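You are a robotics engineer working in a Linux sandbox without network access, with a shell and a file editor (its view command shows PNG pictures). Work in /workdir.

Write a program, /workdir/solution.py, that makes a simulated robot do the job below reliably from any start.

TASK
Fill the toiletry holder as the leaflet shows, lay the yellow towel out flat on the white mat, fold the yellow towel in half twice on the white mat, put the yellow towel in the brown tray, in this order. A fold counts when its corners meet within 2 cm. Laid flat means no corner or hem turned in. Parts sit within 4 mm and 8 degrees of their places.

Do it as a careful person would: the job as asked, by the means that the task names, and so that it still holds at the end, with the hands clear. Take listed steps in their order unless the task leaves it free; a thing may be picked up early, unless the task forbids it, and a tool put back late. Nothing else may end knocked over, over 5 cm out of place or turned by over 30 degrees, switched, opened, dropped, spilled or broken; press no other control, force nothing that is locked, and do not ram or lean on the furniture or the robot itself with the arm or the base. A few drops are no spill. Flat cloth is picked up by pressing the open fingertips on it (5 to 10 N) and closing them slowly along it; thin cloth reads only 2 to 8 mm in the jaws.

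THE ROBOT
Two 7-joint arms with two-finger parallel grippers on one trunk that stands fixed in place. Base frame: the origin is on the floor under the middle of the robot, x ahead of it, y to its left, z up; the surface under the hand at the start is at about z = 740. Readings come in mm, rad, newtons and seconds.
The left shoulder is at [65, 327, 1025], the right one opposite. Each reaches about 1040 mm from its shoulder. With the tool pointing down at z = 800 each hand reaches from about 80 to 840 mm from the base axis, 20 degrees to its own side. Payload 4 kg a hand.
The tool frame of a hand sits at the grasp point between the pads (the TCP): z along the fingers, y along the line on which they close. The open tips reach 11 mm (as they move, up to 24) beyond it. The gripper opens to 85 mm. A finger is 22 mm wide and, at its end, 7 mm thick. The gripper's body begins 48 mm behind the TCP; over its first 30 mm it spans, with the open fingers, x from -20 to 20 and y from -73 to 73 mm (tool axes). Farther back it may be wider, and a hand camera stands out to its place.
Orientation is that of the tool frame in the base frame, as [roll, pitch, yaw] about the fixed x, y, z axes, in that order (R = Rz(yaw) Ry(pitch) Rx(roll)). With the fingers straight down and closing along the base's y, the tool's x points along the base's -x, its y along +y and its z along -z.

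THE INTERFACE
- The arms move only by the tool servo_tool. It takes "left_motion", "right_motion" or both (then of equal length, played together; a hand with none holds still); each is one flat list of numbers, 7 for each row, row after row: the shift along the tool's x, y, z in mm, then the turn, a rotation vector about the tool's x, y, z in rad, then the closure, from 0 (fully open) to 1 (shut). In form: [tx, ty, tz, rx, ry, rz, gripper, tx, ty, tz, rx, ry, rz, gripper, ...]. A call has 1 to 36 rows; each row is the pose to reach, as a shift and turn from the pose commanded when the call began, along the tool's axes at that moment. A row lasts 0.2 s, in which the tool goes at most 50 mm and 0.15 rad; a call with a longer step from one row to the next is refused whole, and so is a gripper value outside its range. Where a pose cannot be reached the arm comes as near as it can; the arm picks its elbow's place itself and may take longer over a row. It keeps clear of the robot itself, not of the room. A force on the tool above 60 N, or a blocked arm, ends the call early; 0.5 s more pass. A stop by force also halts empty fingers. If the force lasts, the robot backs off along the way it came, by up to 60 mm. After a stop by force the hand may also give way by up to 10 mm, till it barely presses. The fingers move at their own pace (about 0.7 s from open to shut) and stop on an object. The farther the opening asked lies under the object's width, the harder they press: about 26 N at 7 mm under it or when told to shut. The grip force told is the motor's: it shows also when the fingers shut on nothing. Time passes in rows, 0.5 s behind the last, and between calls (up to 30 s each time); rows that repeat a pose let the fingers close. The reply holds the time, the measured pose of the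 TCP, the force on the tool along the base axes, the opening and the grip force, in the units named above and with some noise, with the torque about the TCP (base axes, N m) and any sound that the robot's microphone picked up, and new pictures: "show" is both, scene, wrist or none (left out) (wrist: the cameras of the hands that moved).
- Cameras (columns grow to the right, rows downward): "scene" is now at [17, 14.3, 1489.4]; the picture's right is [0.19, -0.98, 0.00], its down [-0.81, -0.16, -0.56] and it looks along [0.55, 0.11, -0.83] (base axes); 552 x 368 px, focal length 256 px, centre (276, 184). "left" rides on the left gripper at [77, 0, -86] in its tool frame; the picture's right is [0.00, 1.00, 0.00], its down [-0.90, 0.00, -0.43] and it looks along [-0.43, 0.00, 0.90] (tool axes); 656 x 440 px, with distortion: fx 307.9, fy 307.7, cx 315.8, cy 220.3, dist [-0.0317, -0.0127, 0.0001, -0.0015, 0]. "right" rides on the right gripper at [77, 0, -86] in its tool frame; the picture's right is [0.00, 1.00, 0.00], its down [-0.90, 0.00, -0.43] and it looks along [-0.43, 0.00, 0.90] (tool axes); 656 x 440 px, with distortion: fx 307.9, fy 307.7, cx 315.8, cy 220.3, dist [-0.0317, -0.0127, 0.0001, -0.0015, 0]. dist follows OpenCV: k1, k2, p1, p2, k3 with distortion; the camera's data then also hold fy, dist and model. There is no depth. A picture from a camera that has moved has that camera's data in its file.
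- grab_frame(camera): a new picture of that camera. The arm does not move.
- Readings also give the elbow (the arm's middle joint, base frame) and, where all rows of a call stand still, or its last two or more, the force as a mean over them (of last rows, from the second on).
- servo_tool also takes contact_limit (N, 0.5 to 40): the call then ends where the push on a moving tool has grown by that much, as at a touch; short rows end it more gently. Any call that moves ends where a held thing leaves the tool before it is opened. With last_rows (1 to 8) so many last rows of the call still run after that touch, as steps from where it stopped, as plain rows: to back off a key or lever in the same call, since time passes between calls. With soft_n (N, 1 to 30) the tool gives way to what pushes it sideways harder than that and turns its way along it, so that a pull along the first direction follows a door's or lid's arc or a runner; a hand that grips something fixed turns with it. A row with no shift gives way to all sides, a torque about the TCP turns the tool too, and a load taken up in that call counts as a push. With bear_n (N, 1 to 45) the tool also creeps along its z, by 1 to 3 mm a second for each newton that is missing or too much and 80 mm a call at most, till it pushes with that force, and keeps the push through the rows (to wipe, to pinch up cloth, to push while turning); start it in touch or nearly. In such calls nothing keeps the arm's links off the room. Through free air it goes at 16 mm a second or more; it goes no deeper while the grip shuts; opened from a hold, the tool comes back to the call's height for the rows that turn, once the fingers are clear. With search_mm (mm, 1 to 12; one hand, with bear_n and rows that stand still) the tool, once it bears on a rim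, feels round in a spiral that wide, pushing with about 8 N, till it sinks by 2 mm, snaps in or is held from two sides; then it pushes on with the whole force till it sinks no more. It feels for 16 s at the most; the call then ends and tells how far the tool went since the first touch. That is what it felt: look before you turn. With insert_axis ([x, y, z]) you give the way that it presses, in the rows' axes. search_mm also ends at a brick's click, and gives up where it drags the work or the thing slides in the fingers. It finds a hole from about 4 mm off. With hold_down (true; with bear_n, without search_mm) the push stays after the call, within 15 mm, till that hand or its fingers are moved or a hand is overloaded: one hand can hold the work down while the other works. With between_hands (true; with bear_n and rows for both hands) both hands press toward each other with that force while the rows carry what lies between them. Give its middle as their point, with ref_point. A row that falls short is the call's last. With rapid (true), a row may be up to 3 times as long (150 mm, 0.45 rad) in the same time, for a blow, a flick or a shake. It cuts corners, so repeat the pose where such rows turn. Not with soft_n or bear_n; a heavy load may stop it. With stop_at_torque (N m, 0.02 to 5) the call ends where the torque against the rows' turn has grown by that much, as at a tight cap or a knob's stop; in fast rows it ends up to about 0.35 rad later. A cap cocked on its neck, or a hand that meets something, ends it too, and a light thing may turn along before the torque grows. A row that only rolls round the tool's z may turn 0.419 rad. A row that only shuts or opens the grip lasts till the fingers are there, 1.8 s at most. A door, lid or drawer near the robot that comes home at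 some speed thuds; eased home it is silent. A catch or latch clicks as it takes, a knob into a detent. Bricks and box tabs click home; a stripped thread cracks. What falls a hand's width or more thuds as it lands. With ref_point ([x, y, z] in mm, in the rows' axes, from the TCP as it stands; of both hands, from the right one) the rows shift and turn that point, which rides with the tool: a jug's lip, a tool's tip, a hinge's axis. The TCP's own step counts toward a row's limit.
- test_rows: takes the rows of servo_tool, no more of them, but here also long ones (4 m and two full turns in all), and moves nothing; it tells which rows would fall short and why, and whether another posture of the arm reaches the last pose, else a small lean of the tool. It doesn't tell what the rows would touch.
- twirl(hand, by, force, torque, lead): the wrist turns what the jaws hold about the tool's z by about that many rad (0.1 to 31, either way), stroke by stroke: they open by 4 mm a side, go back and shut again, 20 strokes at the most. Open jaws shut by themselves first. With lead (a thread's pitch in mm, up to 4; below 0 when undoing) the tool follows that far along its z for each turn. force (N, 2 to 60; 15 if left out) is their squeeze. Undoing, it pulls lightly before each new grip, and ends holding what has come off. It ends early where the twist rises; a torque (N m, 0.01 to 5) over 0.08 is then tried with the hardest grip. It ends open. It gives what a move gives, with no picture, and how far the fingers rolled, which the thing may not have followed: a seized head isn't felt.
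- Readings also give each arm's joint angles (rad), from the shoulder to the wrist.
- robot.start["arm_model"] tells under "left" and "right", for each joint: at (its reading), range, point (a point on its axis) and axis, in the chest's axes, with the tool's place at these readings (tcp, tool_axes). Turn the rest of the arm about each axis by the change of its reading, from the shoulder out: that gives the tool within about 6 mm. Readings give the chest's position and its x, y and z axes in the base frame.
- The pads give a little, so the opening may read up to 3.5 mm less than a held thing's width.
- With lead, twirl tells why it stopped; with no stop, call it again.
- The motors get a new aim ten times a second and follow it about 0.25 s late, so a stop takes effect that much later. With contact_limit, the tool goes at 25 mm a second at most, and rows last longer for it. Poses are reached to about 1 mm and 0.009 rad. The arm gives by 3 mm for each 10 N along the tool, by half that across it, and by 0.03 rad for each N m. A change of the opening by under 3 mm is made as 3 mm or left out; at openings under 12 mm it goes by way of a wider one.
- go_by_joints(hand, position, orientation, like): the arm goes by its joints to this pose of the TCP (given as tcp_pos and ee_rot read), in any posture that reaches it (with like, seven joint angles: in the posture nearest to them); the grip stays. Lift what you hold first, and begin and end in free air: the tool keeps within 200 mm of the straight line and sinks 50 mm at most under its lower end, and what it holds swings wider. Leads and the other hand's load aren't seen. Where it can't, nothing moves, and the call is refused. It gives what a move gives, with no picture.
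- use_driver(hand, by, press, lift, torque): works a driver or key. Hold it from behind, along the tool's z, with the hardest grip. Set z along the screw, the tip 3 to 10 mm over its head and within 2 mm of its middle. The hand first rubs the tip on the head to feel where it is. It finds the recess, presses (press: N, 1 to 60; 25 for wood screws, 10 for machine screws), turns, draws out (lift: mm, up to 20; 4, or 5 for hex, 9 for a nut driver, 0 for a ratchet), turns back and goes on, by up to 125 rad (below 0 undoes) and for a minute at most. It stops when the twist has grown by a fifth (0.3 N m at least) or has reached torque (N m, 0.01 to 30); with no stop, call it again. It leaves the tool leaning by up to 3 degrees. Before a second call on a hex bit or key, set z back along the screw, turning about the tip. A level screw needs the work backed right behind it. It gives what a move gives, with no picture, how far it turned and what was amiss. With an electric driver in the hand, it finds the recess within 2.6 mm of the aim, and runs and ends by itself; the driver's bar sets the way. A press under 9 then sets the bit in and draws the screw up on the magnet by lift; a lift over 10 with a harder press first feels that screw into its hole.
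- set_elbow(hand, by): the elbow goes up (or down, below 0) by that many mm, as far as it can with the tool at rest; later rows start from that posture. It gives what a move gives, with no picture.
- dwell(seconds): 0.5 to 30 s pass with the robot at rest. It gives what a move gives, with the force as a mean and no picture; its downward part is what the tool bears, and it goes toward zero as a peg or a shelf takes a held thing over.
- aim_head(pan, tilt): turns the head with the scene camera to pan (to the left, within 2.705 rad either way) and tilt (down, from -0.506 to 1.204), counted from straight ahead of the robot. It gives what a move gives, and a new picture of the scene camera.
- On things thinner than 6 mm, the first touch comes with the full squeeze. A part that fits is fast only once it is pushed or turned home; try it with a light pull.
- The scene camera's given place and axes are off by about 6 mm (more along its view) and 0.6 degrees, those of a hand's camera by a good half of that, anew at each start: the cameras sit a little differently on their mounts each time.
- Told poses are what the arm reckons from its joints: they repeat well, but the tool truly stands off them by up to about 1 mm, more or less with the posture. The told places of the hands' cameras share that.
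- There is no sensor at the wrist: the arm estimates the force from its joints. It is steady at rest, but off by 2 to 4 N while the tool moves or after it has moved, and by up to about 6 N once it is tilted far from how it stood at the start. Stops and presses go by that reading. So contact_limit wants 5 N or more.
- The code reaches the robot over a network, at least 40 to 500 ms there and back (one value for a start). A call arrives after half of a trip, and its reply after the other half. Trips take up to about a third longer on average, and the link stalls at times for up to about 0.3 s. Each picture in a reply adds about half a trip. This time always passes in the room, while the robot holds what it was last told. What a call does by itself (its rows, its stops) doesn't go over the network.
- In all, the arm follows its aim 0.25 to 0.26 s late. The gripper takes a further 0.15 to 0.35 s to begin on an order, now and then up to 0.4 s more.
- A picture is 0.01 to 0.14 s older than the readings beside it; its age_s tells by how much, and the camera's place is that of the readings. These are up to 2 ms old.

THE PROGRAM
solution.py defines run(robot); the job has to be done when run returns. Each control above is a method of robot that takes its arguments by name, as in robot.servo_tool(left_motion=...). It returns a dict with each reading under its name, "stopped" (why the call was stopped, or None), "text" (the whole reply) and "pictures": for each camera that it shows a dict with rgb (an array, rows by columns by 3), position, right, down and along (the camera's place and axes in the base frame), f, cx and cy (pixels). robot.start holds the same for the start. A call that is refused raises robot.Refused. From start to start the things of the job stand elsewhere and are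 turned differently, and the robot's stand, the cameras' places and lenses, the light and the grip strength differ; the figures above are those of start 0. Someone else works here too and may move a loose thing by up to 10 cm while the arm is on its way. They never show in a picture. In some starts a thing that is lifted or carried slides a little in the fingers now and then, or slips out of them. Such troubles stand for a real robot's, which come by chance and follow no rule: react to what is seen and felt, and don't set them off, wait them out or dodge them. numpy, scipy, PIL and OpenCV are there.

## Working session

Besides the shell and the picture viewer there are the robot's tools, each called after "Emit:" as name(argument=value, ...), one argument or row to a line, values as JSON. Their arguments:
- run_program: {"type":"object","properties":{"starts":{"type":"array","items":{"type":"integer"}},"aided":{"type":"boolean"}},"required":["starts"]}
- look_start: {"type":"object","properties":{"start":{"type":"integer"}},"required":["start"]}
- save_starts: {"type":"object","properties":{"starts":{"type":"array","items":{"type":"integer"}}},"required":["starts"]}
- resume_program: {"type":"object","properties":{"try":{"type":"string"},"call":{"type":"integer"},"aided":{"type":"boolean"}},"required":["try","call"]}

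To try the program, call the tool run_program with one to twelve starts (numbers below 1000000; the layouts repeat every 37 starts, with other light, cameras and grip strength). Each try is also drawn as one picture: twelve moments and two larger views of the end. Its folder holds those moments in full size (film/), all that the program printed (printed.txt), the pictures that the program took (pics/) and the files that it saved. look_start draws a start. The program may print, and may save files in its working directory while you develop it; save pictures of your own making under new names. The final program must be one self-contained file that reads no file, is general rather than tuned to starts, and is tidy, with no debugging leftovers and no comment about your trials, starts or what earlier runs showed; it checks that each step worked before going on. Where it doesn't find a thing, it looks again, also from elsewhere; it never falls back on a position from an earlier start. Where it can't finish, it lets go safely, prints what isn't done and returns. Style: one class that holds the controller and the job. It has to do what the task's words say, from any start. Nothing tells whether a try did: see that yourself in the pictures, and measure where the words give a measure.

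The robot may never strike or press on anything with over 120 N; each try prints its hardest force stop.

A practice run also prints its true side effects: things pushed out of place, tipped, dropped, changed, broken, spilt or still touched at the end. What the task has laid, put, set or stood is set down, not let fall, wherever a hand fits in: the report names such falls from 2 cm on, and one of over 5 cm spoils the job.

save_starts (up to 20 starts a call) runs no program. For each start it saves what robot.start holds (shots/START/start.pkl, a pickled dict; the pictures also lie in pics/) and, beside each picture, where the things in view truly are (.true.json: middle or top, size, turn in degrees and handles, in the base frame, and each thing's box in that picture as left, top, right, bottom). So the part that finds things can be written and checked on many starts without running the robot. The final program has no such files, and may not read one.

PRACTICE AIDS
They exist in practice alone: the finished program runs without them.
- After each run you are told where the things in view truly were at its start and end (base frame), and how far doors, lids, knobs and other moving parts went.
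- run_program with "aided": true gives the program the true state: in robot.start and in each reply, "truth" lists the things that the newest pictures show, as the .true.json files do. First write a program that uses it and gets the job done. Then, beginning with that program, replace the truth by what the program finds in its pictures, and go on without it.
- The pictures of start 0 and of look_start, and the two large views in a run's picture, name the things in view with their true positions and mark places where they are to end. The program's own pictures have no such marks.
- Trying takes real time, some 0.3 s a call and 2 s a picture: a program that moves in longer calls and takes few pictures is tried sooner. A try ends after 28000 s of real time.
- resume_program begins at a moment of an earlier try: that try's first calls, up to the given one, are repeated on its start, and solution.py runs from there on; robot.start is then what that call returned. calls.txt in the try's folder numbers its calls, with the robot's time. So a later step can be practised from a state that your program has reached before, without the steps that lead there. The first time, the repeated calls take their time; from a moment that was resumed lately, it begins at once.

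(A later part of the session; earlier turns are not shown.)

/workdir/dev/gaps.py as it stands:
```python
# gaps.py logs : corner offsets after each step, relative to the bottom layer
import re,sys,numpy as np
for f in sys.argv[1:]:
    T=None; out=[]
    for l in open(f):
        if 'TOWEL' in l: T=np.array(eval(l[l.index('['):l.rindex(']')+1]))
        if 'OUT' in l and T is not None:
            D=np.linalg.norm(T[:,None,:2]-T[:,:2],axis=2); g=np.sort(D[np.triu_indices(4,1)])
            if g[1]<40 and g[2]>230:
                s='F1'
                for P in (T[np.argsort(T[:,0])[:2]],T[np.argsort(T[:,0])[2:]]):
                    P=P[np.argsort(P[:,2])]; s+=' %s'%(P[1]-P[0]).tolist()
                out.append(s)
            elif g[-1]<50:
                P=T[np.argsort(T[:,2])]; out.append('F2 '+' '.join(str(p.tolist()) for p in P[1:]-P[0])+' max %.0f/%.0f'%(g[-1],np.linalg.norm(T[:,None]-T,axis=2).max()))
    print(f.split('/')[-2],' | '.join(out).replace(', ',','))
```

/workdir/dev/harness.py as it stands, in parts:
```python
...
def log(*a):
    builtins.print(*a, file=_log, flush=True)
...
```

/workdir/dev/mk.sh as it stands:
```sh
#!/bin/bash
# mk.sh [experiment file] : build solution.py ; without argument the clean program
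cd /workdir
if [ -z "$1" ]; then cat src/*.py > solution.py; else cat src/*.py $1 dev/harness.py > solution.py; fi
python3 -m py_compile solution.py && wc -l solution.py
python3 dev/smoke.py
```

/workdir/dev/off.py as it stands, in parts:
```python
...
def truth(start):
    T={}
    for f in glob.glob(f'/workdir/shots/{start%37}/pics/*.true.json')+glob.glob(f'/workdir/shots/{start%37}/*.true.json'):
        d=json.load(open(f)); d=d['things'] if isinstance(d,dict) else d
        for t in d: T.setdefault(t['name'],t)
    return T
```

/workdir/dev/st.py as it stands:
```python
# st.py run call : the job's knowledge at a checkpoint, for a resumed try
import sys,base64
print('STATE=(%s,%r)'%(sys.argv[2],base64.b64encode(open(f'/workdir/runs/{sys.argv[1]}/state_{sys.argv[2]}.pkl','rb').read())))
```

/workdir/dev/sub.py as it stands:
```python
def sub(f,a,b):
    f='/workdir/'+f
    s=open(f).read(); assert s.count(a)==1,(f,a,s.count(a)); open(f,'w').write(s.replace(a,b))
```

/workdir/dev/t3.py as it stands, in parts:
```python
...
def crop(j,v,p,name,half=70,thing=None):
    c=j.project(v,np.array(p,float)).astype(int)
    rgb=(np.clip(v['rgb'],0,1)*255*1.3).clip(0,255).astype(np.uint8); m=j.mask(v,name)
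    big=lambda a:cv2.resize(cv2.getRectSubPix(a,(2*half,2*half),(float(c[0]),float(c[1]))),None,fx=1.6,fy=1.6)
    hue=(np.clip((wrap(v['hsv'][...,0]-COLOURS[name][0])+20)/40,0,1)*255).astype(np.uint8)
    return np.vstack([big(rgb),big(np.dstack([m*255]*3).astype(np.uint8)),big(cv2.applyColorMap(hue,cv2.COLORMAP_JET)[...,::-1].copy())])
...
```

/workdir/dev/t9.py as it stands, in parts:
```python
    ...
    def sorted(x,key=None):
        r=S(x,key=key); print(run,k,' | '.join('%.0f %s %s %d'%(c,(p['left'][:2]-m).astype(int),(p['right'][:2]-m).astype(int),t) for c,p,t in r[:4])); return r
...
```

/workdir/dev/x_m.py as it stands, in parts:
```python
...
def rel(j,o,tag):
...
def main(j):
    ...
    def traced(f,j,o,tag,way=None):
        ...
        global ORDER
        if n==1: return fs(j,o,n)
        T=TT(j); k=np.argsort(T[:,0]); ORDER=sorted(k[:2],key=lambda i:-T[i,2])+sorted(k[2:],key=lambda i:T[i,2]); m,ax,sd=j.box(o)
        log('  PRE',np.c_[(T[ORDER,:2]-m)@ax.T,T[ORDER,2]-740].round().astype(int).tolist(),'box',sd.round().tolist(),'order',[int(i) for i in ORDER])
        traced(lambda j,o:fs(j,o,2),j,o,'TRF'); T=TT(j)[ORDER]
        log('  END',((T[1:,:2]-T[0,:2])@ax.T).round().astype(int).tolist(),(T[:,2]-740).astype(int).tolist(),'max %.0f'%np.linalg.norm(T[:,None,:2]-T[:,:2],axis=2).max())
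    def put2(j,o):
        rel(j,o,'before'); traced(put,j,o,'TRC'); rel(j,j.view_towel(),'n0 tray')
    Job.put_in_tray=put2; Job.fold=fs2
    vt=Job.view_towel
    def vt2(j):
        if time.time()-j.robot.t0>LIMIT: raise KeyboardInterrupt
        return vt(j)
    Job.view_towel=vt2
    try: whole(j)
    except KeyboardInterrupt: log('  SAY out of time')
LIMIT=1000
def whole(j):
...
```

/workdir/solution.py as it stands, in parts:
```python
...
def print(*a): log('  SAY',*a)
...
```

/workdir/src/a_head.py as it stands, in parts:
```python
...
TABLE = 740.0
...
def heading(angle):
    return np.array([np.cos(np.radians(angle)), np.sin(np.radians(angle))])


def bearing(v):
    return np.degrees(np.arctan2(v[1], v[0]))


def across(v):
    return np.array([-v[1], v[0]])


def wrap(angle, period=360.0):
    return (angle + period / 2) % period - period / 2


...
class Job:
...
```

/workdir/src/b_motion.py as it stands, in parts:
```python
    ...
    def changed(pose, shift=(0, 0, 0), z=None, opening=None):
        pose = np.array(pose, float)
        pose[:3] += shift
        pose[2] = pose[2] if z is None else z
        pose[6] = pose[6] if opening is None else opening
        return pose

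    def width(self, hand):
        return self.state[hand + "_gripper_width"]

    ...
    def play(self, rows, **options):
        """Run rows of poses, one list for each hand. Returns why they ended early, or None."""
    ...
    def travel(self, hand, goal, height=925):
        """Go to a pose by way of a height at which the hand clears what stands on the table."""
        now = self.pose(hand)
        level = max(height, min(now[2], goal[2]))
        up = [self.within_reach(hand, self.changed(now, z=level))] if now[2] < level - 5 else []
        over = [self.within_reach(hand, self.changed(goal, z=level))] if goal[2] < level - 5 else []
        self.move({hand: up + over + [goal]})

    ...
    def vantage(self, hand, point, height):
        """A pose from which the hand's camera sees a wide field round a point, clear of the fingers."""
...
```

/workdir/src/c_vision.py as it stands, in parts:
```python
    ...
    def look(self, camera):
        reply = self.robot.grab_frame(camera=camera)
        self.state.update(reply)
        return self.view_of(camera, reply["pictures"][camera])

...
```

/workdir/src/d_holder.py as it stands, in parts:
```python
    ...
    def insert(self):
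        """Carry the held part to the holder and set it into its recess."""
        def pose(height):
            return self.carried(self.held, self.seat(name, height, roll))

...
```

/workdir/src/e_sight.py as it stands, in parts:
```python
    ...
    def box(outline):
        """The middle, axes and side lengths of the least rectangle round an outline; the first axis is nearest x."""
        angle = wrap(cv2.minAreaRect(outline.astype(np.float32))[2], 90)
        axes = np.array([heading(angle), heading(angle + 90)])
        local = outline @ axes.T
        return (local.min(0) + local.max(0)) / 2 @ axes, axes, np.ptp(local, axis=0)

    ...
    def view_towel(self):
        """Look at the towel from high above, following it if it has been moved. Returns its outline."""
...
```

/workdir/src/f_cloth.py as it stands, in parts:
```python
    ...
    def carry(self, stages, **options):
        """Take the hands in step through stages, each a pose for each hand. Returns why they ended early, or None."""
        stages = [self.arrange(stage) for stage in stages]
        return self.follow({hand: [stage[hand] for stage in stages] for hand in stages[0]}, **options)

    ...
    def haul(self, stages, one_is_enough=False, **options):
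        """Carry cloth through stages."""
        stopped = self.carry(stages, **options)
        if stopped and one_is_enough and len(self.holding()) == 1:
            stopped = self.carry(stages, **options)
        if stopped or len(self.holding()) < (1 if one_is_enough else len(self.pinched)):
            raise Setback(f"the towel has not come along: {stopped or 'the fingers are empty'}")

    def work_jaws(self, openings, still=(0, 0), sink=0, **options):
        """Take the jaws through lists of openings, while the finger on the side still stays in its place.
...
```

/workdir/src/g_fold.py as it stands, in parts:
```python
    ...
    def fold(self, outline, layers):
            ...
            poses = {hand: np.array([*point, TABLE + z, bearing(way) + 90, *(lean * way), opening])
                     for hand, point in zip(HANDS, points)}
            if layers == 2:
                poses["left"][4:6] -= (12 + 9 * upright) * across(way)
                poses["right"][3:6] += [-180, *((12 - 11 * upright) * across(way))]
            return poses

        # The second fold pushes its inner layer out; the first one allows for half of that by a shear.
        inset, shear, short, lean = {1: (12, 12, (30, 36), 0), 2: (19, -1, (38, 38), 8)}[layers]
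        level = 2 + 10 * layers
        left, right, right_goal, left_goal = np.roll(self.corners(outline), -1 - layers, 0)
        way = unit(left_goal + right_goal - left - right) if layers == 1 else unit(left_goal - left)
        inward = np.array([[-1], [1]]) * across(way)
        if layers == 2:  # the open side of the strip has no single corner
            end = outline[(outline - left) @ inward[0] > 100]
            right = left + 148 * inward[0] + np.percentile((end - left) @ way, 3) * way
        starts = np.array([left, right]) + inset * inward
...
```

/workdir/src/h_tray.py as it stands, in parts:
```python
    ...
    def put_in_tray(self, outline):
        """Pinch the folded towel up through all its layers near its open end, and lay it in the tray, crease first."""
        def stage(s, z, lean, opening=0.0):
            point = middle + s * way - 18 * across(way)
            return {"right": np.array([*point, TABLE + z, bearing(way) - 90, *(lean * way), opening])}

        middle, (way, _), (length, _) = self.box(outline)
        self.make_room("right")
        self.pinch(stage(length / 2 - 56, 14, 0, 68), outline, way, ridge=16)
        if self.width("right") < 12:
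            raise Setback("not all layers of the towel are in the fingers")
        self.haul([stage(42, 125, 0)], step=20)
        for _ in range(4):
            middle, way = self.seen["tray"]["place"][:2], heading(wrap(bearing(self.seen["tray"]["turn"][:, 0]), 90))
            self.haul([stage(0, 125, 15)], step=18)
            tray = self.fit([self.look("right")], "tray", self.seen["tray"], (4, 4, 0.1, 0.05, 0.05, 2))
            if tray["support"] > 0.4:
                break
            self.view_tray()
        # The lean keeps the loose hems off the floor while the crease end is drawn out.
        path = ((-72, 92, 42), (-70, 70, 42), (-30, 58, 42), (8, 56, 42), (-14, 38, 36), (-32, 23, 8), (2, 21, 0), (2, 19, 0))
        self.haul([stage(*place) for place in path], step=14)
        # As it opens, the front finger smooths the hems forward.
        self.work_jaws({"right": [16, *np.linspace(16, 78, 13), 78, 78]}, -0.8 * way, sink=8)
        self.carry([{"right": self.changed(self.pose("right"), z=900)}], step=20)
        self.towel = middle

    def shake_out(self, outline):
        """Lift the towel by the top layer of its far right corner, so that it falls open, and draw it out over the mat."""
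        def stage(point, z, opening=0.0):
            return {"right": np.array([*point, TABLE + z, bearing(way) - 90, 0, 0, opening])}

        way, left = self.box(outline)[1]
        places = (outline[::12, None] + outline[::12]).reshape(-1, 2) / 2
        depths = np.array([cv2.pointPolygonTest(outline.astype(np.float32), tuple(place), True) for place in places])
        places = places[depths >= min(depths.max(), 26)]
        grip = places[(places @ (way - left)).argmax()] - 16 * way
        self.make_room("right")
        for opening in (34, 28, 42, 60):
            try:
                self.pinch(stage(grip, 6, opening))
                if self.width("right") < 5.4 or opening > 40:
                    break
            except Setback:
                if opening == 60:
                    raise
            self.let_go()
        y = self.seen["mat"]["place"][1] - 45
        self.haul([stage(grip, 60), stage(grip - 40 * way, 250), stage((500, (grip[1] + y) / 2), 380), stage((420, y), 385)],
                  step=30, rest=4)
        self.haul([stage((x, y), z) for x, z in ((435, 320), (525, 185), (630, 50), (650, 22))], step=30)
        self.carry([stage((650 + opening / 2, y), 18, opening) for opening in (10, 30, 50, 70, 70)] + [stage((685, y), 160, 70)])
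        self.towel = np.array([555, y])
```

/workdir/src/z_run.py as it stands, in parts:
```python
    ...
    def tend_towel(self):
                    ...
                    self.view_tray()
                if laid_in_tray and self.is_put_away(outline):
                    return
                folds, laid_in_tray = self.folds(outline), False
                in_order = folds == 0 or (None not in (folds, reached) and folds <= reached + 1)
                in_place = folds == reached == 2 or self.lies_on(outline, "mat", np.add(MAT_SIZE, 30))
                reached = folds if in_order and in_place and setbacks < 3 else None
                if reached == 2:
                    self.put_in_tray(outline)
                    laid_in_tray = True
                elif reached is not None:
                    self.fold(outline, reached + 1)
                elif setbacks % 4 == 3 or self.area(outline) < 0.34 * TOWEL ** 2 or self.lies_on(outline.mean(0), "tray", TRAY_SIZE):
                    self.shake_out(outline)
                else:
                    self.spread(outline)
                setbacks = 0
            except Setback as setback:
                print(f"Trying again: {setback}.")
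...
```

View /tmp/a.png

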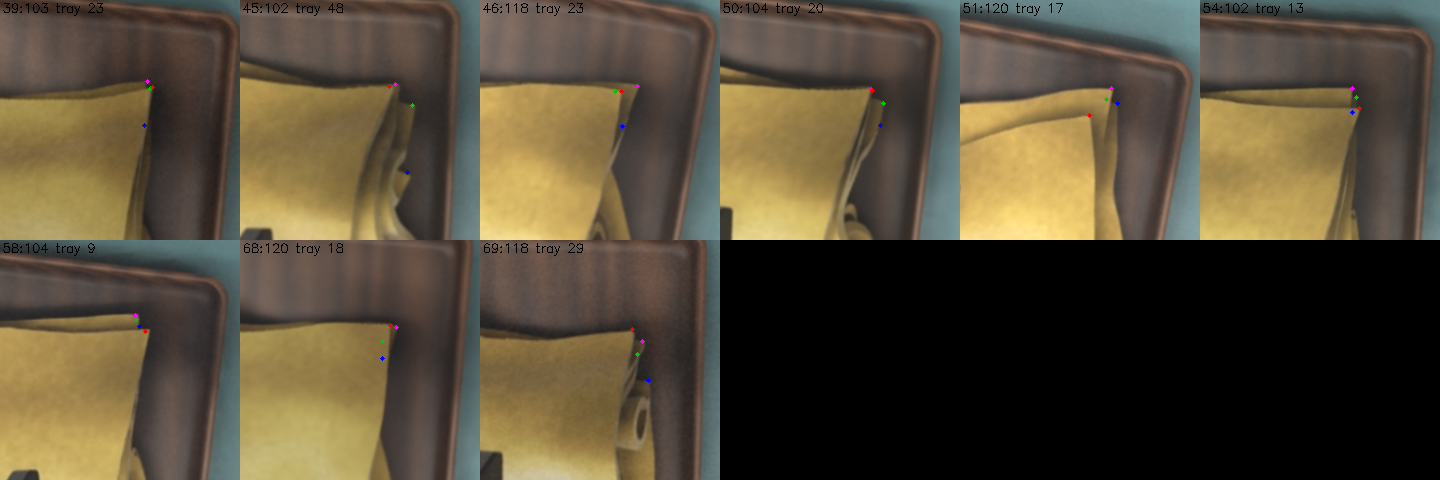

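```bash
cd /workdir; grep -h -A14 "TRC jaws w84,20" runs/091_start45/log.txt | cut -c1-220; for r in 080 082; do python3 dev/gaps.py runs/${r}*/log.txt | sed -E 's/F1 [^|]*\|//g; s/\[[^]]*\]//g' | cut -c1-120; done
```

```text
  TRC jaws w84,20 z17 [ 1. 21.] F8 [[36, -50, 8], [35, -44, 15], [14, -58, 5], [30, -58, 5]]
92 servo  r n3 p[749.7, 20.9, 779.3] F[-1.6, -1.6, 8.7] w19.2 g18.5  258.0 746
      TOWEL [[786, -14, 755], [765, -28, 745], [780, -28, 745], [787, -20, 748]] 0.2 789.0
93 servo  r n7 p[741.3, 13.7, 883.1] F[-0.2, -0.2, -0.8] w18.5 g16.7  260.4 762
      TOWEL [[774, -32, 867], [762, -44, 850], [774, -45, 853], [777, -41, 857]] 0.14 898.0
  TRC haul w84,18 z120 [14.  7.] F-1 [[29, -58, 117], [26, -49, 127], [14, -61, 110], [26, -62, 113]]
94 servo  r n15 p[750.1, -221.8, 888.5] F[-0.7, -1.1, -1.4] w18.5 g16.2  264.3 784
      TOWEL [[780, -271, 878], [768, -284, 862], [780, -285, 866], [783, -281, 869]] 0.14 905.0
  TRC haul w84,18 z125 [15. -0.] F-1 [[29, -58, 129], [25, -48, 138], [14, -62, 122], [26, -62, 126]]
95 grab_ {'camera': 'right'}   None 788
      TOWEL [[780, -270, 878], [768, -284, 862], [780, -285, 866], [783, -281, 869]] 0.15 905.0
96 servo  r n27 p[758.3, -221.6, 790.8] F[-0.6, 0.2, 6.5] w16.6 g13.6  271.6 832
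      TOWEL [[782, -273, 776], [769, -286, 757], [780, -290, 762], [783, -284, 765]] 0.18 807.0
  TRC haul w84,17 z27 [3. 0.] F6 [[26, -62, 25], [24, -51, 36], [12, -64, 17], [23, -68, 22]]
97 servo  r n16 p[781.5, -223.8, 776.9] F[-2.0, -1.1, 0.7] w78.1 g0.2  276.6 862
080_start55  F2    max 15/27 | F2    max 16/24 | F2    max 16/22 | F2    max 32/35 | F2    max 23/28
080_start57  F2    max 17/27 | F2    max 16/26 | F2    max 22/30 | F2    max 18/24 | F2    max 15/25
080_start58  F2    max 21/30 | F2    max 15/28 | F2    max 14/28 | F2    max 29/30 | F2    max 28/29
080_start61  F2    max 14/27 | F2    max 17/27 | F2    max 12/26
080_start63  F2    max 24/32 | F2    max 21/28 | F2    max 23/33 | F2    max 25/36 | F2    max 23/33
080_start65  F2    max 15/28 | F2    max 12/25 | F2    max 12/23 | F2    max 11/20 | F2    max 10/20
080_start67  F2    max 9/24 | F2    max 10/23 | F2    max 18/27 | F2    max 22/23 | F2    max 48/52
080_start68  F2    max 19/29 | F2    max 11/27 | F2    max 12/27 | F2    max 17/27 | F2    max 25/37
080_start69  F2    max 11/26 | F2    max 11/26 | F2    max 14/26 | F2    max 16/29 | F2    max 13/25
080_start71  F2    max 10/25 | F2    max 20/35 | F2    max 22/33 | F2    max 25/32 | F2    max 17/24
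080_start72  F2    max 17/21 | F2    max 15/21 | F2    max 18/24 | F2    max 20/23 | F2    max 18/30
080_start74  F2    max 11/24 | F2    max 29/31 | F2    max 36/39 | F2    max 38/43
082_start75  F2    max 21/25 | F2    max 20/30 | F2    max 20/30
082_start76 F1  
082_start77  F2    max 19/23 | F2    max 20/24 | F2    max 20/24
082_start78  F2    max 10/27 | F2    max 8/25 | F2    max 8/25
082_start79  F2    max 20/26 | F2    max 18/21 | F2    max 18/21
082_start80   F2    max 32/37 | F2    max 32/36 | F2    max 32/36
082_start81  F2    max 17/25 | F2    max 17/35 | F2    max 17/35
082_start82  F2    max 22/27 | F2    max 23/28 | F2    max 23/28
082_start83  F2    max 17/29 | F2    max 11/24 | F2    max 11/24
082_start84 F1  
082_start85  F2    max 22/23 | F2    max 5/16 | F2    max 5/16
082_start86  F2    max 13/17 | F2    max 20/22 | F2    max 20/22
```

```bash
cd /workdir; grep -h -A3 -B3 "TRC haul w83,16 z28" runs/091_start39/log.txt | cut -c1-220; for s in 78 83 85 86; do grep -h -E "TRC" runs/082_start$s/log.txt | cut -c1-150; done; sed -n 20,45p src/h_tray.py | grep -n path; ls runs/091_start39/; grep -n "^9[0-9]" runs/091_start39/calls.txt | cut -c1-200 | head -8
```

```text
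      TOWEL [[753, -279, 870], [742, -293, 838], [751, -289, 844], [754, -285, 853]] 0.13 896.0
97 servo  r n27 p[702.6, -258.0, 792.0] F[-1.5, -1.3, 11.3] w15.6 g31.8  242.2 658
      TOWEL [[756, -276, 768], [749, -284, 748], [756, -281, 751], [757, -277, 755]] 0.17 800.0
  TRC haul w83,16 z28 [ 0. -0.] F11 [[37, -44, 15], [37, -43, 28], [27, -46, 8], [34, -47, 11]]
98 servo  r n16 p[722.1, -243.9, 777.1] F[0.0, -0.7, 0.4] w78.3 g0.7  247.7 684
      TOWEL [[777, -271, 764], [760, -277, 748], [778, -270, 748], [780, -266, 753]] 0.21 791.0
  TRC jaws w83,78 z13 [-0. -0.] F0 [[39, -49, 13], [34, -51, 24], [16, -48, 8], [35, -51, 8]]
  TRC jaws w20 z16 [0. 1.] F8 [[17, -49, 5], [23, -48, 8], [30, -52, 13], [37, -47, 23]]
  TRC haul w16 z117 [5. 3.] F-2 [[12, -46, 92], [22, -46, 100], [29, -49, 105], [37, -46, 123]]
  TRC haul w16 z126 [15. -1.] F-1 [[17, -49, 106], [25, -47, 114], [31, -50, 121], [35, -46, 139]]
  TRC haul w14 z25 [0. 0.] F7 [[27, -42, 9], [28, -42, 16], [33, -47, 22], [39, -44, 32]]
  TRC jaws w78 z13 [-0. -0.] F-0 [[38, -50, 8], [42, -50, 14], [45, -55, 19], [47, -54, 29]]
  TRC jaws w21 z15 [0. 2.] F9 [[13, -46, 5], [21, -48, 6], [34, -50, 4], [35, -44, 19]]
  TRC haul w19 z118 [5. 3.] F0 [[11, -45, 96], [22, -48, 105], [33, -49, 102], [34, -43, 124]]
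  TRC haul w19 z124 [15.  3.] F1 [[10, -46, 103], [22, -51, 115], [30, -53, 113], [31, -45, 137]]
  TRC haul w16 z26 [ 0. -0.] F9 [[25, -39, 10], [27, -42, 16], [36, -44, 19], [37, -41, 31]]
  TRC jaws w79 z13 [-0. -0.] F2 [[38, -45, 8], [35, -52, 14], [43, -56, 18], [42, -50, 30]]
  TRC jaws w20 z15 [-0.  0.] F8 [[15, -48, 4], [24, -51, 7], [31, -48, 11], [25, -47, 22]]
  TRC haul w15 z118 [4. 3.] F-0 [[3, -49, 87], [16, -51, 97], [20, -49, 101], [26, -44, 125]]
  TRC haul w14 z125 [15. -0.] F0 [[7, -50, 97], [19, -53, 109], [22, -50, 114], [23, -44, 139]]
  TRC haul w12 z27 [ 0. -0.] F8 [[22, -54, 8], [23, -53, 14], [24, -50, 19], [24, -43, 32]]
  TRC jaws w78 z12 [-0.  0.] F1 [[32, -56, 8], [30, -56, 14], [34, -53, 18], [30, -54, 25]]
  TRC jaws w19 z16 [-0.  0.] F8 [[18, -52, 5], [31, -51, 6], [38, -47, 9], [32, -46, 18]]
  TRC haul w16 z120 [4. 2.] F1 [[12, -51, 96], [22, -52, 95], [31, -53, 101], [31, -45, 119]]
  TRC haul w16 z124 [15. -3.] F1 [[16, -51, 103], [26, -52, 104], [31, -53, 111], [31, -44, 130]]
  TRC haul w15 z27 [1. 0.] F9 [[22, -51, 10], [30, -53, 13], [35, -53, 17], [29, -47, 28]]
  TRC jaws w78 z12 [0. 0.] F2 [[27, -52, 8], [40, -53, 11], [46, -53, 15], [41, -51, 23]]
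22:        path = ((-72, 92, 42), (-70, 70, 42), (-30, 58, 42), (8, 56, 42), (-14, 38, 36), (-32, 23, 8), (2, 21, 0), (2, 19, 0))
23:        self.haul([stage(*place) for place in path], step=14)
calls.txt
film
film.png
log.txt
pics
printed.txt
solution.py
state_105.pkl
state_20.pkl
state_41.pkl
state_60.pkl
state_79.pkl
state_99.pkl
90:90 221.3 s servo_tool
91:91 223.2 s servo_tool
92:92 227.5 s servo_tool
93:93 229.5 s servo_tool
94:94 231.6 s servo_tool
95:95 235.7 s servo_tool
96:96 235.8 s grab_frame
97:97 242.2 s servo_tool
```

```bash
cd /workdir; for r in $(ls runs | sed 's/_start.*//' | uniq | sed -n '45,90p'); do f=$(ls -d runs/${r}_* | head -1); d=$(grep -A1 "def put_in_tray" $f/solution.py | tail -1 | cut -c12-110); n=$(ls -d runs/${r}_* | wc -l); echo "$r n$n $d"; done | uniq -f2 ; ls -la dev/x_*.py | awk '{print $8,$9}' | sort | tr '\n' ' '
```

```text
047 n1 Pinch the folded towel up through all its layers and lay it down in the tray, far end first."""
075 n8 Pinch the folded towel up through all its layers near its open end, and lay it in the tray, crease 
00:00 dev/x_u.py 01:14 dev/x_c.py 02:59 dev/x_n.py 04:05 dev/x_k.py 05:24 dev/x_s.py 05:31 dev/x_q.py 06:09 dev/x_d.py 07:07 dev/x_m.py 16:08 dev/x_top.py 19:08 dev/x_f.py 19:51 dev/x_t.py 20:00 dev/x_g.py 20:14 dev/x_all.py 20:14 dev/x_tow.py 21:13 dev/x_p.py 22:54 dev/x_r.py 
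```

```bash
cd /workdir; grep -A32 "def put_in_tray" runs/063_start2/solution.py | head -36; for r in 064 065 066 067 068 069 070 071 072 073 074 077 079 081; do f=$(ls -d runs/${r}_* | head -1); echo "== $r $(sed -n '/^TRACE/,/development harness/p' $f/solution.py | grep -v STATE | wc -l) $(grep -E 'REL|RES' $f/log.txt | cut -c1-110 | tail -3 | tr '\n' ';')"; done; python3 dev/gaps.py runs/063*/log.txt | sed -E 's/F1 [^|]*\|//g; s/\[[^]]*\]//g' | cut -c1-120
```

```text
    def put_in_tray(self, outline):
        """Pinch the folded towel up through all its layers and lay it down in the tray, far end first."""
        def stage(s, z, lean, opening=0.0):
            point = middle + s * way - 12 * across(way)
            return {"right": np.array([*point, TABLE + z, bearing(way) - 90, *(lean * way), opening])}

        middle, (way, _), _ = self.box(outline)
        self.make_room("right")
        self.pinch(stage(-25, 14, 0, 76), outline, way, ridge=16)
        if self.width("right") < 14:
            raise Setback("not all layers of the towel are in the fingers")
        self.haul([stage(3, 125, 0)], step=20)
        for _ in range(4):
            middle, way = self.seen["tray"]["place"][:2], heading(wrap(bearing(self.seen["tray"]["turn"][:, 0]), 90))
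            self.haul([stage(55, 125, 10)], step=18)
            tray = self.fit([self.look("right")], "tray", self.seen["tray"], (4, 4, 0.1, 0.05, 0.05, 2))
            if tray["support"] > 0.4:
                break
            self.view_tray()
        self.haul([stage(52, 85, 10), stage(40, 62, 10), stage(15, 35, 5), stage(3, 23, 0), stage(3, 19, 0)], step=14)
        self.work_jaws({"right": [16, *np.linspace(16, 78, 10), 78, 78]}, way)
        self.carry([{"right": self.changed(self.pose("right"), z=900)}], step=20)
        self.towel = middle

    def bring_to_mat(self, outline):
        """Pinch up an untidy towel in its middle and set it down on the mat."""
        def stage(point, z, opening=0.0):
            return {"right": np.array([*point, TABLE + z, -90, 0, 0, opening])}

        places = (outline[::20, None] + outline[::20]).reshape(-1, 2) / 2
        middle = max(places, key=lambda place: cv2.pointPolygonTest(outline.astype(np.float32), tuple(place), True))
        goal = self.towel_place() + [0, -40]
        self.make_room("right")
== 064 33   REL before box [156. 151.] area 0.259 [[1, 1], [9, -4], [-9, -2]] [5, 11, 14, 31] max 18 mid [-132.  250.];  REL after A box [146. 157.] area 0.221 [[6, 9], [14, 6], [-6, 6]] [8, 14, 18, 34] max 21 mid [ 6. -1.];
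== 065 33   REL before box [156. 151.] area 0.259 [[1, 1], [9, -4], [-9, -2]] [5, 11, 14, 31] max 18 mid [-132.  250.];  REL after B box [155. 155.] area 0.253 [[-5, -1], [-3, -6], [-24, -9]] [8, 15, 20, 33] max 26 mid [ 6. -6.];
== 066 33   REL before box [156. 151.] area 0.259 [[1, 1], [9, -4], [-9, -2]] [5, 11, 14, 31] max 18 mid [-132.  250.];  REL after C box [139. 159.] area 0.239 [[2, 4], [11, -1], [-1, 0]] [8, 14, 18, 35] max 12 mid [25. -1.];
== 067 33   REL before box [156. 151.] area 0.259 [[1, 1], [9, -4], [-9, -2]] [5, 11, 14, 31] max 18 mid [-132.  250.];  REL after D box [137. 159.] area 0.194 [[4, -1], [14, -9], [7, -7]] [8, 13, 12, 32] max 16 mid [35.  1.];
== 068 35   REL before box [156. 151.] area 0.259 [[1, 1], [9, -4], [-9, -2]] [5, 11, 14, 31] max 18 mid [-132.  250.];  REL after E box [129. 160.] area 0.197 [[-2, 1], [5, -4], [-2, -3]] [8, 14, 18, 32] max 8 mid [32. -4.];
== 069 35   REL before box [156. 151.] area 0.259 [[1, 1], [9, -4], [-9, -2]] [5, 11, 14, 31] max 18 mid [-132.  250.];  REL after F box [147. 160.] area 0.248 [[37, 11], [43, 1], [29, -2]] [8, 8, 13, 30] max 43 mid [14. -6.];
== 070 35   REL before box [156. 151.] area 0.259 [[1, 1], [9, -4], [-9, -2]] [5, 11, 14, 31] max 18 mid [-132.  250.];  REL after G box [157. 159.] area 0.268 [[11, -14], [12, -23], [2, -22]] [8, 8, 11, 28] max 26 mid [-1. -2.];
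== 071 35   REL before box [156. 151.] area 0.259 [[1, 1], [9, -4], [-9, -2]] [5, 11, 14, 31] max 18 mid [-132.  250.];  REL after H box [157. 161.] area 0.263 [[1, 3], [3, -3], [-13, -2]] [8, 14, 19, 33] max 16 mid [14. -3.];
== 072 35   REL before box [156. 151.] area 0.259 [[1, 1], [9, -4], [-9, -2]] [5, 11, 14, 31] max 18 mid [-132.  250.];  REL after I box [142. 157.] area 0.247 [[28, 8], [34, 0], [26, 1]] [8, 10, 13, 36] max 34 mid [21. -1.];
== 073 35   REL before box [156. 151.] area 0.259 [[1, 1], [9, -4], [-9, -2]] [5, 11, 14, 31] max 18 mid [-132.  250.];  REL after J box [137. 156.] area 0.230 [[-1, 0], [5, -5], [0, -4]] [8, 18, 21, 40] max 8 mid [ 25. -10.];
== 074 35   REL before box [156. 151.] area 0.259 [[1, 1], [9, -4], [-9, -2]] [5, 11, 14, 31] max 18 mid [-132.  250.];  REL after K box [164. 158.] area 0.266 [[-10, -1], [-4, -4], [-22, -1]] [8, 15, 20, 34] max 22 mid [17. -6.];
== 077 17 
== 079 55   REL before box [156.0, 151.0] [[1, 1], [9, -4], [-9, -2]] [5, 11, 14, 31] max 18;  REL n0 tray k-0.8 p2 box [148.0, 158.0] [[2, 1], [11, -5], [7, -5]] [8, 13, 18, 32] max 12;  REL n1 None k-1.0 p2 box [153.0, 157.0] [[7, 1], [13, -6], [7, -6]] [8, 14, 19, 35] max 14;
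== 081 41   REL before box [156.0, 151.0] [[1, 1], [9, -4], [-9, -2]] [5, 11, 14, 31] max 18;  REL n0 tray box [129.0, 157.0] [[9, 7], [17, 4], [12, 6]] [9, 11, 14, 32] max 18;
063_start11  F2    max 13/29 | F2    max 20/29
063_start14  F2    max 14/29 | F2    max 30/36
063_start2  F2    max 18/28 | F2    max 31/32
063_start3  F2    max 13/27 | F2    max 24/29
063_start4  F2    max 12/26 | F2    max 13/28
063_start5  F2    max 8/26 | F2    max 20/22
063_start8  F2    max 24/33 | F2    max 26/29
063_start9  F2    max 20/21 | F2    max 30/31
```

```bash
cd /workdir; cat > /tmp/m.py <<'E'
TRACE=[]
def TT(j): return np.array(j.robot.truth['yellow towel']['own_corners'])
def say(j,t,mid,way):
    T=TT(j)[ORDER]; p=j.pose('right'); A=np.array([way,across(way)])
    log('  TRC',t,'hand',((p[:2]-mid)@A.T).round(),'w%.0f z%.0f'%(j.width('right'),p[2]-740),'F%.0f'%j.state['right_ft_force'][2],np.c_[(T[:,:2]-mid)@A.T,T[:,2]-740].round().astype(int).tolist(),'max %.0f'%np.linalg.norm(T[:,None,:2]-T[:,:2],axis=2).max(),'top',j.robot.truth['yellow towel']['top_z']-740)
def side(j,mid,way):
    j.travel('right',j.vantage('right',mid+30*way-150*across(way),930),900); j.look('right'); log('  PIC',j.robot.n)
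def main(j):
    global ORDER
    o=j.view_towel(); ORDER=np.argsort(TT(j)[:,2])
    j.put_in_tray(o)
    mid,way=j.seen['tray']['place'][:2],heading(wrap(bearing(j.seen['tray']['turn'][:,0]),90))
    say(j,'released',mid,way); side(j,mid,way)
    o=j.view_towel(); m,ax,sd=j.box(o); rear=((o-mid)@way).min(); log('  TRC rear %.0f front %.0f'%(rear,((o-mid)@way).max()))
    def stage(s,z): return {'right':np.array([*(mid+s*way-8*across(way)),TABLE+z,bearing(way)-90,0,0,0])}
    j.carry([stage(rear+26,150),stage(rear+26,48)]); j.carry([stage(rear+26,10)],step=5,contact_limit=5); say(j,'touch',mid,way)
    for d in (15,15,10):
        p=j.pose('right'); j.play({'right':[j.changed(p,[*(-s*way),0]) for s in (0,0,*np.linspace(0,d,4)[1:],d)]},bear_n=5); say(j,'drag',mid,way)
    j.carry([{'right':j.changed(j.pose('right'),z=900)}],step=20); say(j,'up',mid,way); side(j,mid,way)
    o=j.view_towel(); log('  TRC rear %.0f front %.0f'%(((o-mid)@way).min(),((o-mid)@way).max()))
E
python3 dev/st.py 091_start45 78 > /tmp/st.py; dev/mk.sh "/tmp/st.py /tmp/m.py"
```

```text
1528 solution.py
smoke ok: servo_tool
```

Emit:
resume_program(
  try="091_start45",
  call=78,
  aided=true,
)

```text
start 45: the program ran to its end; ended at 306 s after 30 calls; force stops 0; side effects: none; picture: runs/092_start45/film.png
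truly, at the start (base frame, mm): toiletry holder middle [527.0, 390.0, 754.0], turned -89.0 degrees; orange hair wash bottle middle [679.0, 474.0, 783.0], turned 176.0 degrees; green hair balm bottle middle [790.0, 437.0, 783.0], turned -39.0 degrees; blue shower gel bottle middle [728.0, 362.0, 783.0], turned -169.0 degrees; purple hand cream bottle middle [483.0, 523.0, 783.0], turned -46.0 degrees; red bath foam bottle middle [658.0, 397.0, 783.0], turned -168.0 degrees; pink soap bar middle [667.0, 322.0, 762.0], turned -55.0 degrees; yellow towel middle [524.0, -274.0, 752.0], its own corners [[444.0, -170.0, 743.0], [515.0, -447.0, 745.0], [597.0, -365.0, 743.0], [536.0, -107.0, 761.0]], 45% lying open; white mat top [630.0, 100.0, 742.0], turned -90.0 degrees; brown tray top [757.0, -203.0, 745.0], turned -91.0 degrees; brown tray middle [757.0, -203.0, 752.0], turned -91.0 degrees
truly, at the end (base frame, mm): toiletry holder middle [527.0, 390.0, 754.0], turned -89.0 degrees; orange hair wash bottle middle [679.0, 474.0, 783.0], turned 176.0 degrees; green hair balm bottle middle [790.0, 437.0, 783.0], turned -39.0 degrees; blue shower gel bottle middle [728.0, 362.0, 783.0], turned -169.0 degrees; purple hand cream bottle middle [483.0, 523.0, 783.0], turned -46.0 degrees; red bath foam bottle middle [658.0, 397.0, 783.0], turned -168.0 degrees; pink soap bar middle [667.0, 322.0, 762.0], turned -55.0 degrees; yellow towel middle [732.0, -219.0, 759.0], its own corners [[802.0, -277.0, 762.0], [772.0, -292.0, 748.0], [803.0, -286.0, 748.0], [807.0, -277.0, 753.0]], 26% lying open; white mat top [630.0, 100.0, 742.0], turned -90.0 degrees; brown tray top [757.0, -203.0, 745.0], turned -91.0 degrees; brown tray middle [757.0, -203.0, 752.0], turned -91.0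 degrees
```

```bash
cd /workdir; grep -E "TRC|PIC|Error|SAY" runs/092*/log.txt | cut -c1-200; ls runs/092*/pics | tail -12; cat dev/pic.py
```

```text
  TRC released hand [ 28. -18.] w78 z166 F0 [[12, -85, 8], [58, -86, 8], [68, -78, 11], [67, -76, 20]] max 56 top 54.0
  PIC 96
  TRC rear -64 front 79
  TRC touch hand [-37.  -7.] w0 z19 F2 [[12, -85, 8], [59, -86, 8], [68, -78, 11], [67, -76, 20]] max 56 top 53.0
  TRC drag hand [-49.  -7.] w0 z18 F5 [[13, -85, 8], [54, -85, 8], [61, -77, 12], [59, -76, 24]] max 49 top 51.0
  TRC drag hand [-64.  -7.] w0 z17 F6 [[14, -86, 8], [52, -83, 8], [57, -74, 13], [52, -73, 21]] max 44 top 41.0
  TRC drag hand [-75.  -7.] w0 z17 F4 [[15, -86, 8], [47, -80, 8], [51, -71, 13], [45, -71, 23]] max 39 top 39.0
  TRC up hand [-76.  -7.] w0 z157 F0 [[18, -87, 8], [49, -80, 8], [53, -71, 13], [48, -71, 22]] max 38 top 39.0
  PIC 106
  TRC rear -100 front 53
110_right.json
110_right.png
118_right.json
118_right.png
124_right.json
124_right.png
126_right.json
126_right.png
136_right.json
136_right.png
138_right.json
138_right.png
import sys,re,os
def pics(run):
    ns=[(int(l.split()[0]),re.search(r"'camera': '(\w+)'",l).group(1)) for l in open(f'/workdir/runs/{run}/log.txt') if re.match(r'\d+ grab_',l)]
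    fs=sorted(f for f in os.listdir(f'/workdir/runs/{run}/pics') if f.endswith('.png') and not f.startswith('000'))
    fs=fs[len(fs)-len(ns):]
    return {n:f'/workdir/runs/{run}/pics/{f}' for (n,c),f in zip(ns,fs)}
if __name__=='__main__':
    P=pics(sys.argv[1]); print(' '.join(P[int(a)] for a in sys.argv[2:]) if sys.argv[2:] else P)
```

```bash
cd /workdir; python3 - <<'E'
from PIL import Image
import subprocess
fs=subprocess.check_output('python3 dev/pic.py 092_start45 96 106',shell=True,text=True).split()
ims=[Image.open(f).crop((130,0,560,330)).resize((774,594),Image.LANCZOS) for f in fs]
o=Image.new('RGB',(1548,594)); [o.paste(i,(774*k,0)) for k,i in enumerate(ims)]; o.save('/tmp/a.png')
E
grep -E "^[0-9]+ " runs/092_start45/log.txt | awk '{printf "%s:%s ", $1, $NF}'
```

```text
79:6 80:11 81:13 82:18 83:24 84:26 85:28 86:33 87:67 88:77 89:91 90:116 91:119 92:153 93:186 94:195 95:201 96:202 97:206 98:208 99:215 100:225 101:235 102:247 103:259 104:268 105:275 106:277 107:281 108:283 
```

View /tmp/a.png

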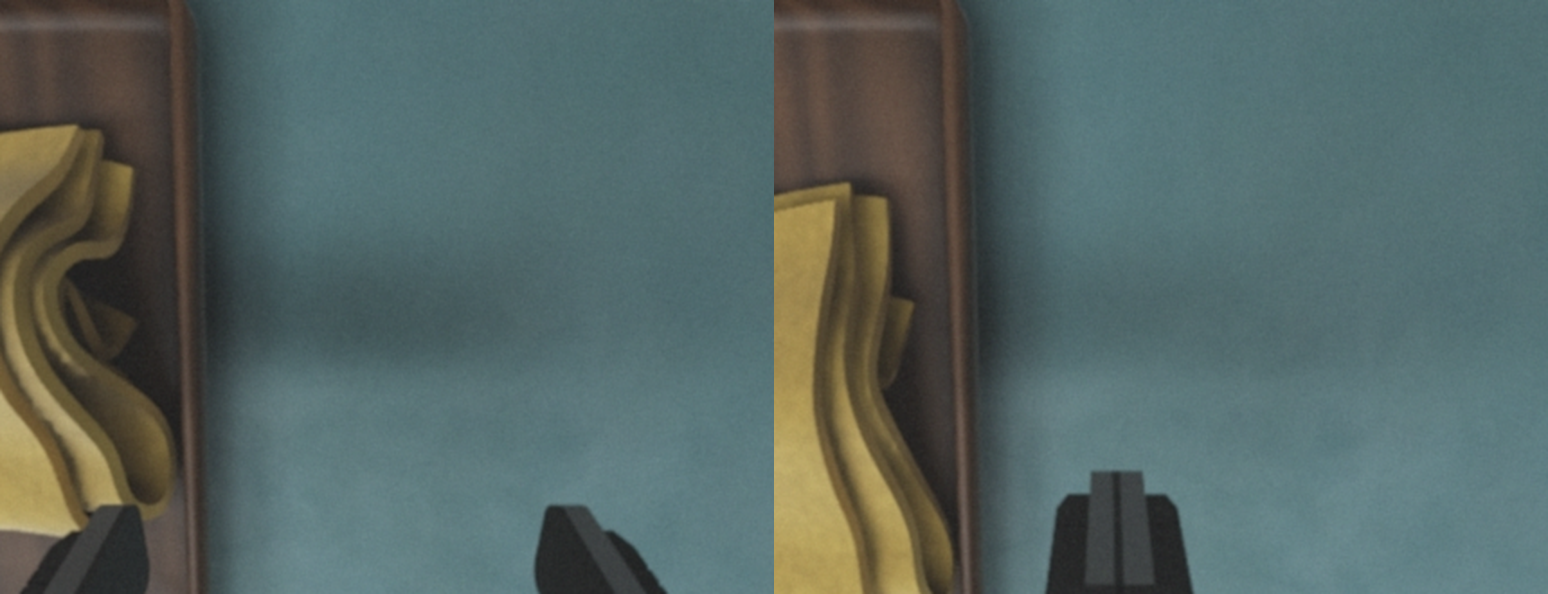

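```bash
cd /workdir; python3 - <<'E'
import glob,numpy as np,re
for f in sorted(glob.glob('runs/063*/log.txt')):
    L=open(f).read().split('\n'); i0=[i for i,l in enumerate(L) if 'OUT from' in l and 'folds 2' in l]
    if not i0: continue
    print(f); T=None; order=None; last=None
    for i,l in enumerate(L):
        if 'TOWEL' in l:
            T=np.array(eval(l[l.index('['):l.rindex(']')+1])); top=l.split()[-1]
        if i==i0[0]: order=np.argsort(T[:,2]); print('  mat',(T[order,:2]-T[order[0],:2]).tolist(),(T[order,2]-740).tolist())
        m=re.match(r'(\d+) servo.* r n(\d+) p(\[.*?\]) F(\[.*?\]) w([\d.]+)',l)
        if m: last=m
        if 'TOWEL' in l and i>i0[0] and last and last[2] in('13','14','15','16','17','18') and eval(last[3])[2]<800:
            print('  ',last[1],'n',last[2],'w',last[5],(T[order,:2]-np.array(eval(last[3]))[:2]).round().astype(int).tolist(),(T[order,2]-740).tolist(),top)
E
for r in 064 065 071 074; do sed -n '/^TRACE/,/development harness/p' runs/${r}_start2/solution.py | grep -E "pinch|haul|work_jaws" | cut -c1-190; echo; done
```

```text
runs/063_start11/log.txt
  mat [[0, 0], [3, 3], [11, -1], [8, 10]] [5, 11, 17, 31]
   110 n 13 w 78.1 [[77, -80], [86, -78], [97, -82], [91, -74]] [8, 14, 18, 33] 787.0
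runs/063_start14/log.txt
  mat [[0, 0], [3, 3], [7, -4], [-1, 7]] [5, 11, 16, 33]
   112 n 13 w 78.0 [[72, -68], [98, -71], [100, -79], [83, -70]] [8, 16, 21, 42] 795.0
runs/063_start2/log.txt
  mat [[0, 0], [1, 1], [8, -6], [-9, 0]] [5, 11, 14, 31]
   113 n 13 w 78.4 [[96, -27], [102, -17], [122, -10], [111, -11]] [8, 13, 8, 31] 795.0
runs/063_start3/log.txt
  mat [[0, 0], [4, -2], [12, 6], [4, 0]] [5, 11, 15, 32]
   90 n 13 w 77.5 [[81, -76], [88, -79], [99, -71], [78, -83]] [8, 13, 18, 33] 797.0
runs/063_start4/log.txt
  mat [[0, 0], [-4, -2], [7, 0], [-5, -1]] [5, 11, 16, 31]
   111 n 13 w 78.0 [[82, -73], [78, -79], [88, -79], [75, -78]] [8, 13, 18, 35] 799.0
runs/063_start5/log.txt
  mat [[0, 0], [4, -2], [7, 3], [2, 4]] [5, 11, 18, 31]
   92 n 13 w 78.4 [[97, -47], [103, -53], [116, -41], [104, -53]] [8, 14, 18, 28] 780.0
runs/063_start8/log.txt
  mat [[0, 0], [0, 1], [0, 5], [-24, 1]] [5, 14, 19, 27]
   107 n 13 w 78.4 [[90, -86], [100, -76], [106, -66], [90, -68]] [8, 18, 18, 30] 787.0
runs/063_start9/log.txt
  mat [[0, 0], [3, -2], [11, 3], [-8, -3]] [5, 11, 16, 23]
   97 n 13 w 77.7 [[87, -46], [113, -38], [116, -40], [102, -54]] [8, 8, 18, 22] 796.0
    j.pinch(stage(s0, 14, 0, W), outline, way, 16); s1=s0+(W-20)/2; say('pinch')
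    j.haul([stage(s1, lift, 0)], step=20)
    j.haul([stage(s1+path[0][0], lift, path[0][2])], step=18); say('hang')
    j.haul([stage(s1+s,z,l) for s,z,l in path], step=14); say('land')
        for a,b in ((18,50),(50,84)): j.work_jaws({'right':[a,a,*np.linspace(a,b,8),b,b]},way,bear_n=press)
    else: j.work_jaws({'right':[16,*np.linspace(16,W+2,10),W+2,W+2]},way)

    j.pinch(stage(s0, 14, 0, W), outline, way, 16); s1=s0+(W-20)/2; say('pinch')
    j.haul([stage(s1, lift, 0)], step=20)
    j.haul([stage(s1+path[0][0], lift, path[0][2])], step=18); say('hang')
    j.haul([stage(s1+s,z,l) for s,z,l in path], step=14); say('land')
        for a,b in ((18,50),(50,84)): j.work_jaws({'right':[a,a,*np.linspace(a,b,8),b,b]},way,bear_n=press)
    else: j.work_jaws({'right':[16,*np.linspace(16,W+2,10),W+2,W+2]},way)

    j.pinch(stage(s0, 14, 0, W), outline, way, 16); s1=s0+(W-20)/2; say('pinch')
    j.haul([stage(s1, lift, 0)], step=20)
    j.haul([stage(s1+path[0][0], lift, path[0][2])], step=18); say('hang')
    j.haul([stage(s1+s,z,l) for s,z,l in path], step=14); say('land')
        for a,b in ((18,50),(50,84)): j.work_jaws({'right':[a,a,*np.linspace(a,b,8),b,b]},k*way,bear_n=press)

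    j.pinch(stage(s0, 14, 0, W), outline, way, 16); s1=s0+(W-20)/2; say('pinch')
    j.haul([stage(s1, lift, 0)], step=20)
    j.haul([stage(s1+path[0][0], lift, path[0][2])], step=18); say('hang')
    j.haul([stage(s1+s,z,l) for s,z,l in path], step=14); say('land')
        for a,b in ((18,50),(50,84)): j.work_jaws({'right':[a,a,*np.linspace(a,b,8),b,b]},k*way,bear_n=press)
```

```bash
cd /workdir; python3 - <<'E'
import sys; sys.path.insert(0,'dev')
from sub import sub
sub('src/g_fold.py','(19, -1, (38, 38), 8)','(19, -1, (41, 42), 8)')
s=open('src/h_tray.py').read()
a=s.index('        # The lean keeps the loose hems'); b=s.index('    def shake_out')
s=s[:a]+'''        # The lean keeps the loose hems off the floor while the crease end is drawn out.
        path = ((-12, 92, 42), (-10, 70, 42), (30, 58, 42), (84, 56, 42), (68, 40, 34), (56, 26, 8), (56, 22, 0))
        self.haul([stage(*place) for place in path], step=14)
        self.release(stage, way)
        self.carry([{"right": self.changed(self.pose("right"), z=900)}], step=20)
        self.towel = middle + 35 * way

    def release(self, stage, way):
        self.carry([stage(56 - i, 22 + i, 0, 16 + 4 * i) for i in range(1, 9)] + [stage(48, 70, 0, 48)], step=8, rest=0)

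    def draw_flat(self, outline):
        """Slide the towel's crease end to the tray's near wall, which draws out the ridge that the pinch has left."""
        def stage(s, z):
            return {"right": np.array([*(middle + s * way + aside * across(way)), TABLE + z, bearing(way) - 90, 0, 0, 0])}

        middle, way = self.seen["tray"]["place"][:2], heading(wrap(bearing(self.seen["tray"]["turn"][:, 0]), 90))
        along, aside = (outline - middle) @ way, (self.box(outline)[0] - middle) @ across(way) - 8
        crease = along[abs((outline - middle) @ across(way) - aside) < 20].min()
        self.carry([stage(crease + 22, 150), stage(crease + 22, 52)], rest=0)
        self.carry([stage(crease + 22, 10)], step=5, contact_limit=5)
        start, length = self.pose("right"), max(crease + 96, 0)
        self.play({"right": [self.changed(start, [*(-s * way), 0]) for s in (0, *np.arange(0, length, 6), length, length)]}, bear_n=5)
        self.carry([{"right": self.changed(self.pose("right"), z=900)}], step=20)
        self.towel = middle - 20 * way

'''+s[b:]
open('src/h_tray.py','w').write(s)
sub('src/h_tray.py','stage(length / 2 - 56, 14, 0, 68)','stage(length / 2 - 59, 14, 0, 68)')
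sub('src/h_tray.py','self.haul([stage(42, 125, 0)], step=20)','self.haul([stage(39, 125, 0)], step=20)')
sub('src/z_run.py','''                    self.put_in_tray(outline)
''','''                    self.put_in_tray(outline)
                    self.draw_flat(self.view_towel())
''')
sub('dev/x_m.py','''        rel(j,o,'before'); traced(put,j,o,'TRC'); rel(j,j.view_towel(),'n0 tray')
''','''        def short(t):
            T=TT(j)[ORDER]; log('  STEP',t,(T[1:,:2]-T[0,:2]).round().astype(int).tolist(),'max %.0f'%np.linalg.norm(T[:,None,:2]-T[:,:2],axis=2).max())
        rel(j,o,'before'); traced(put,j,o,'TRC'); o=vt(j); short('A'); j.draw_flat(o); o=vt(j); rel(j,o,'n0 tray')
        def release(j,stage,way):
            j.carry([stage(56,18,-6)],step=4); j.work_jaws({'right':[16,*np.linspace(16,60,10),60]},way,sink=4)
        Job.release=release
        traced(put,j,o,'TRC'); o=vt(j); short('C'); j.draw_flat(o); o=vt(j); rel(j,o,'n2 tray')
        raise KeyboardInterrupt
''')
sub('dev/x_m.py','LIMIT=1000','LIMIT=850')
sub('dev/x_m.py',"""    Job.put_in_tray=put2; Job.fold=fs2
    vt=Job.view_towel
""","""    Job.put_in_tray=put2; Job.fold=fs2
    vt=Job.view_towel
""")
E
dev/mk.sh dev/x_m.py
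```

```text
1578 solution.py
smoke ok: go_by_joints
```

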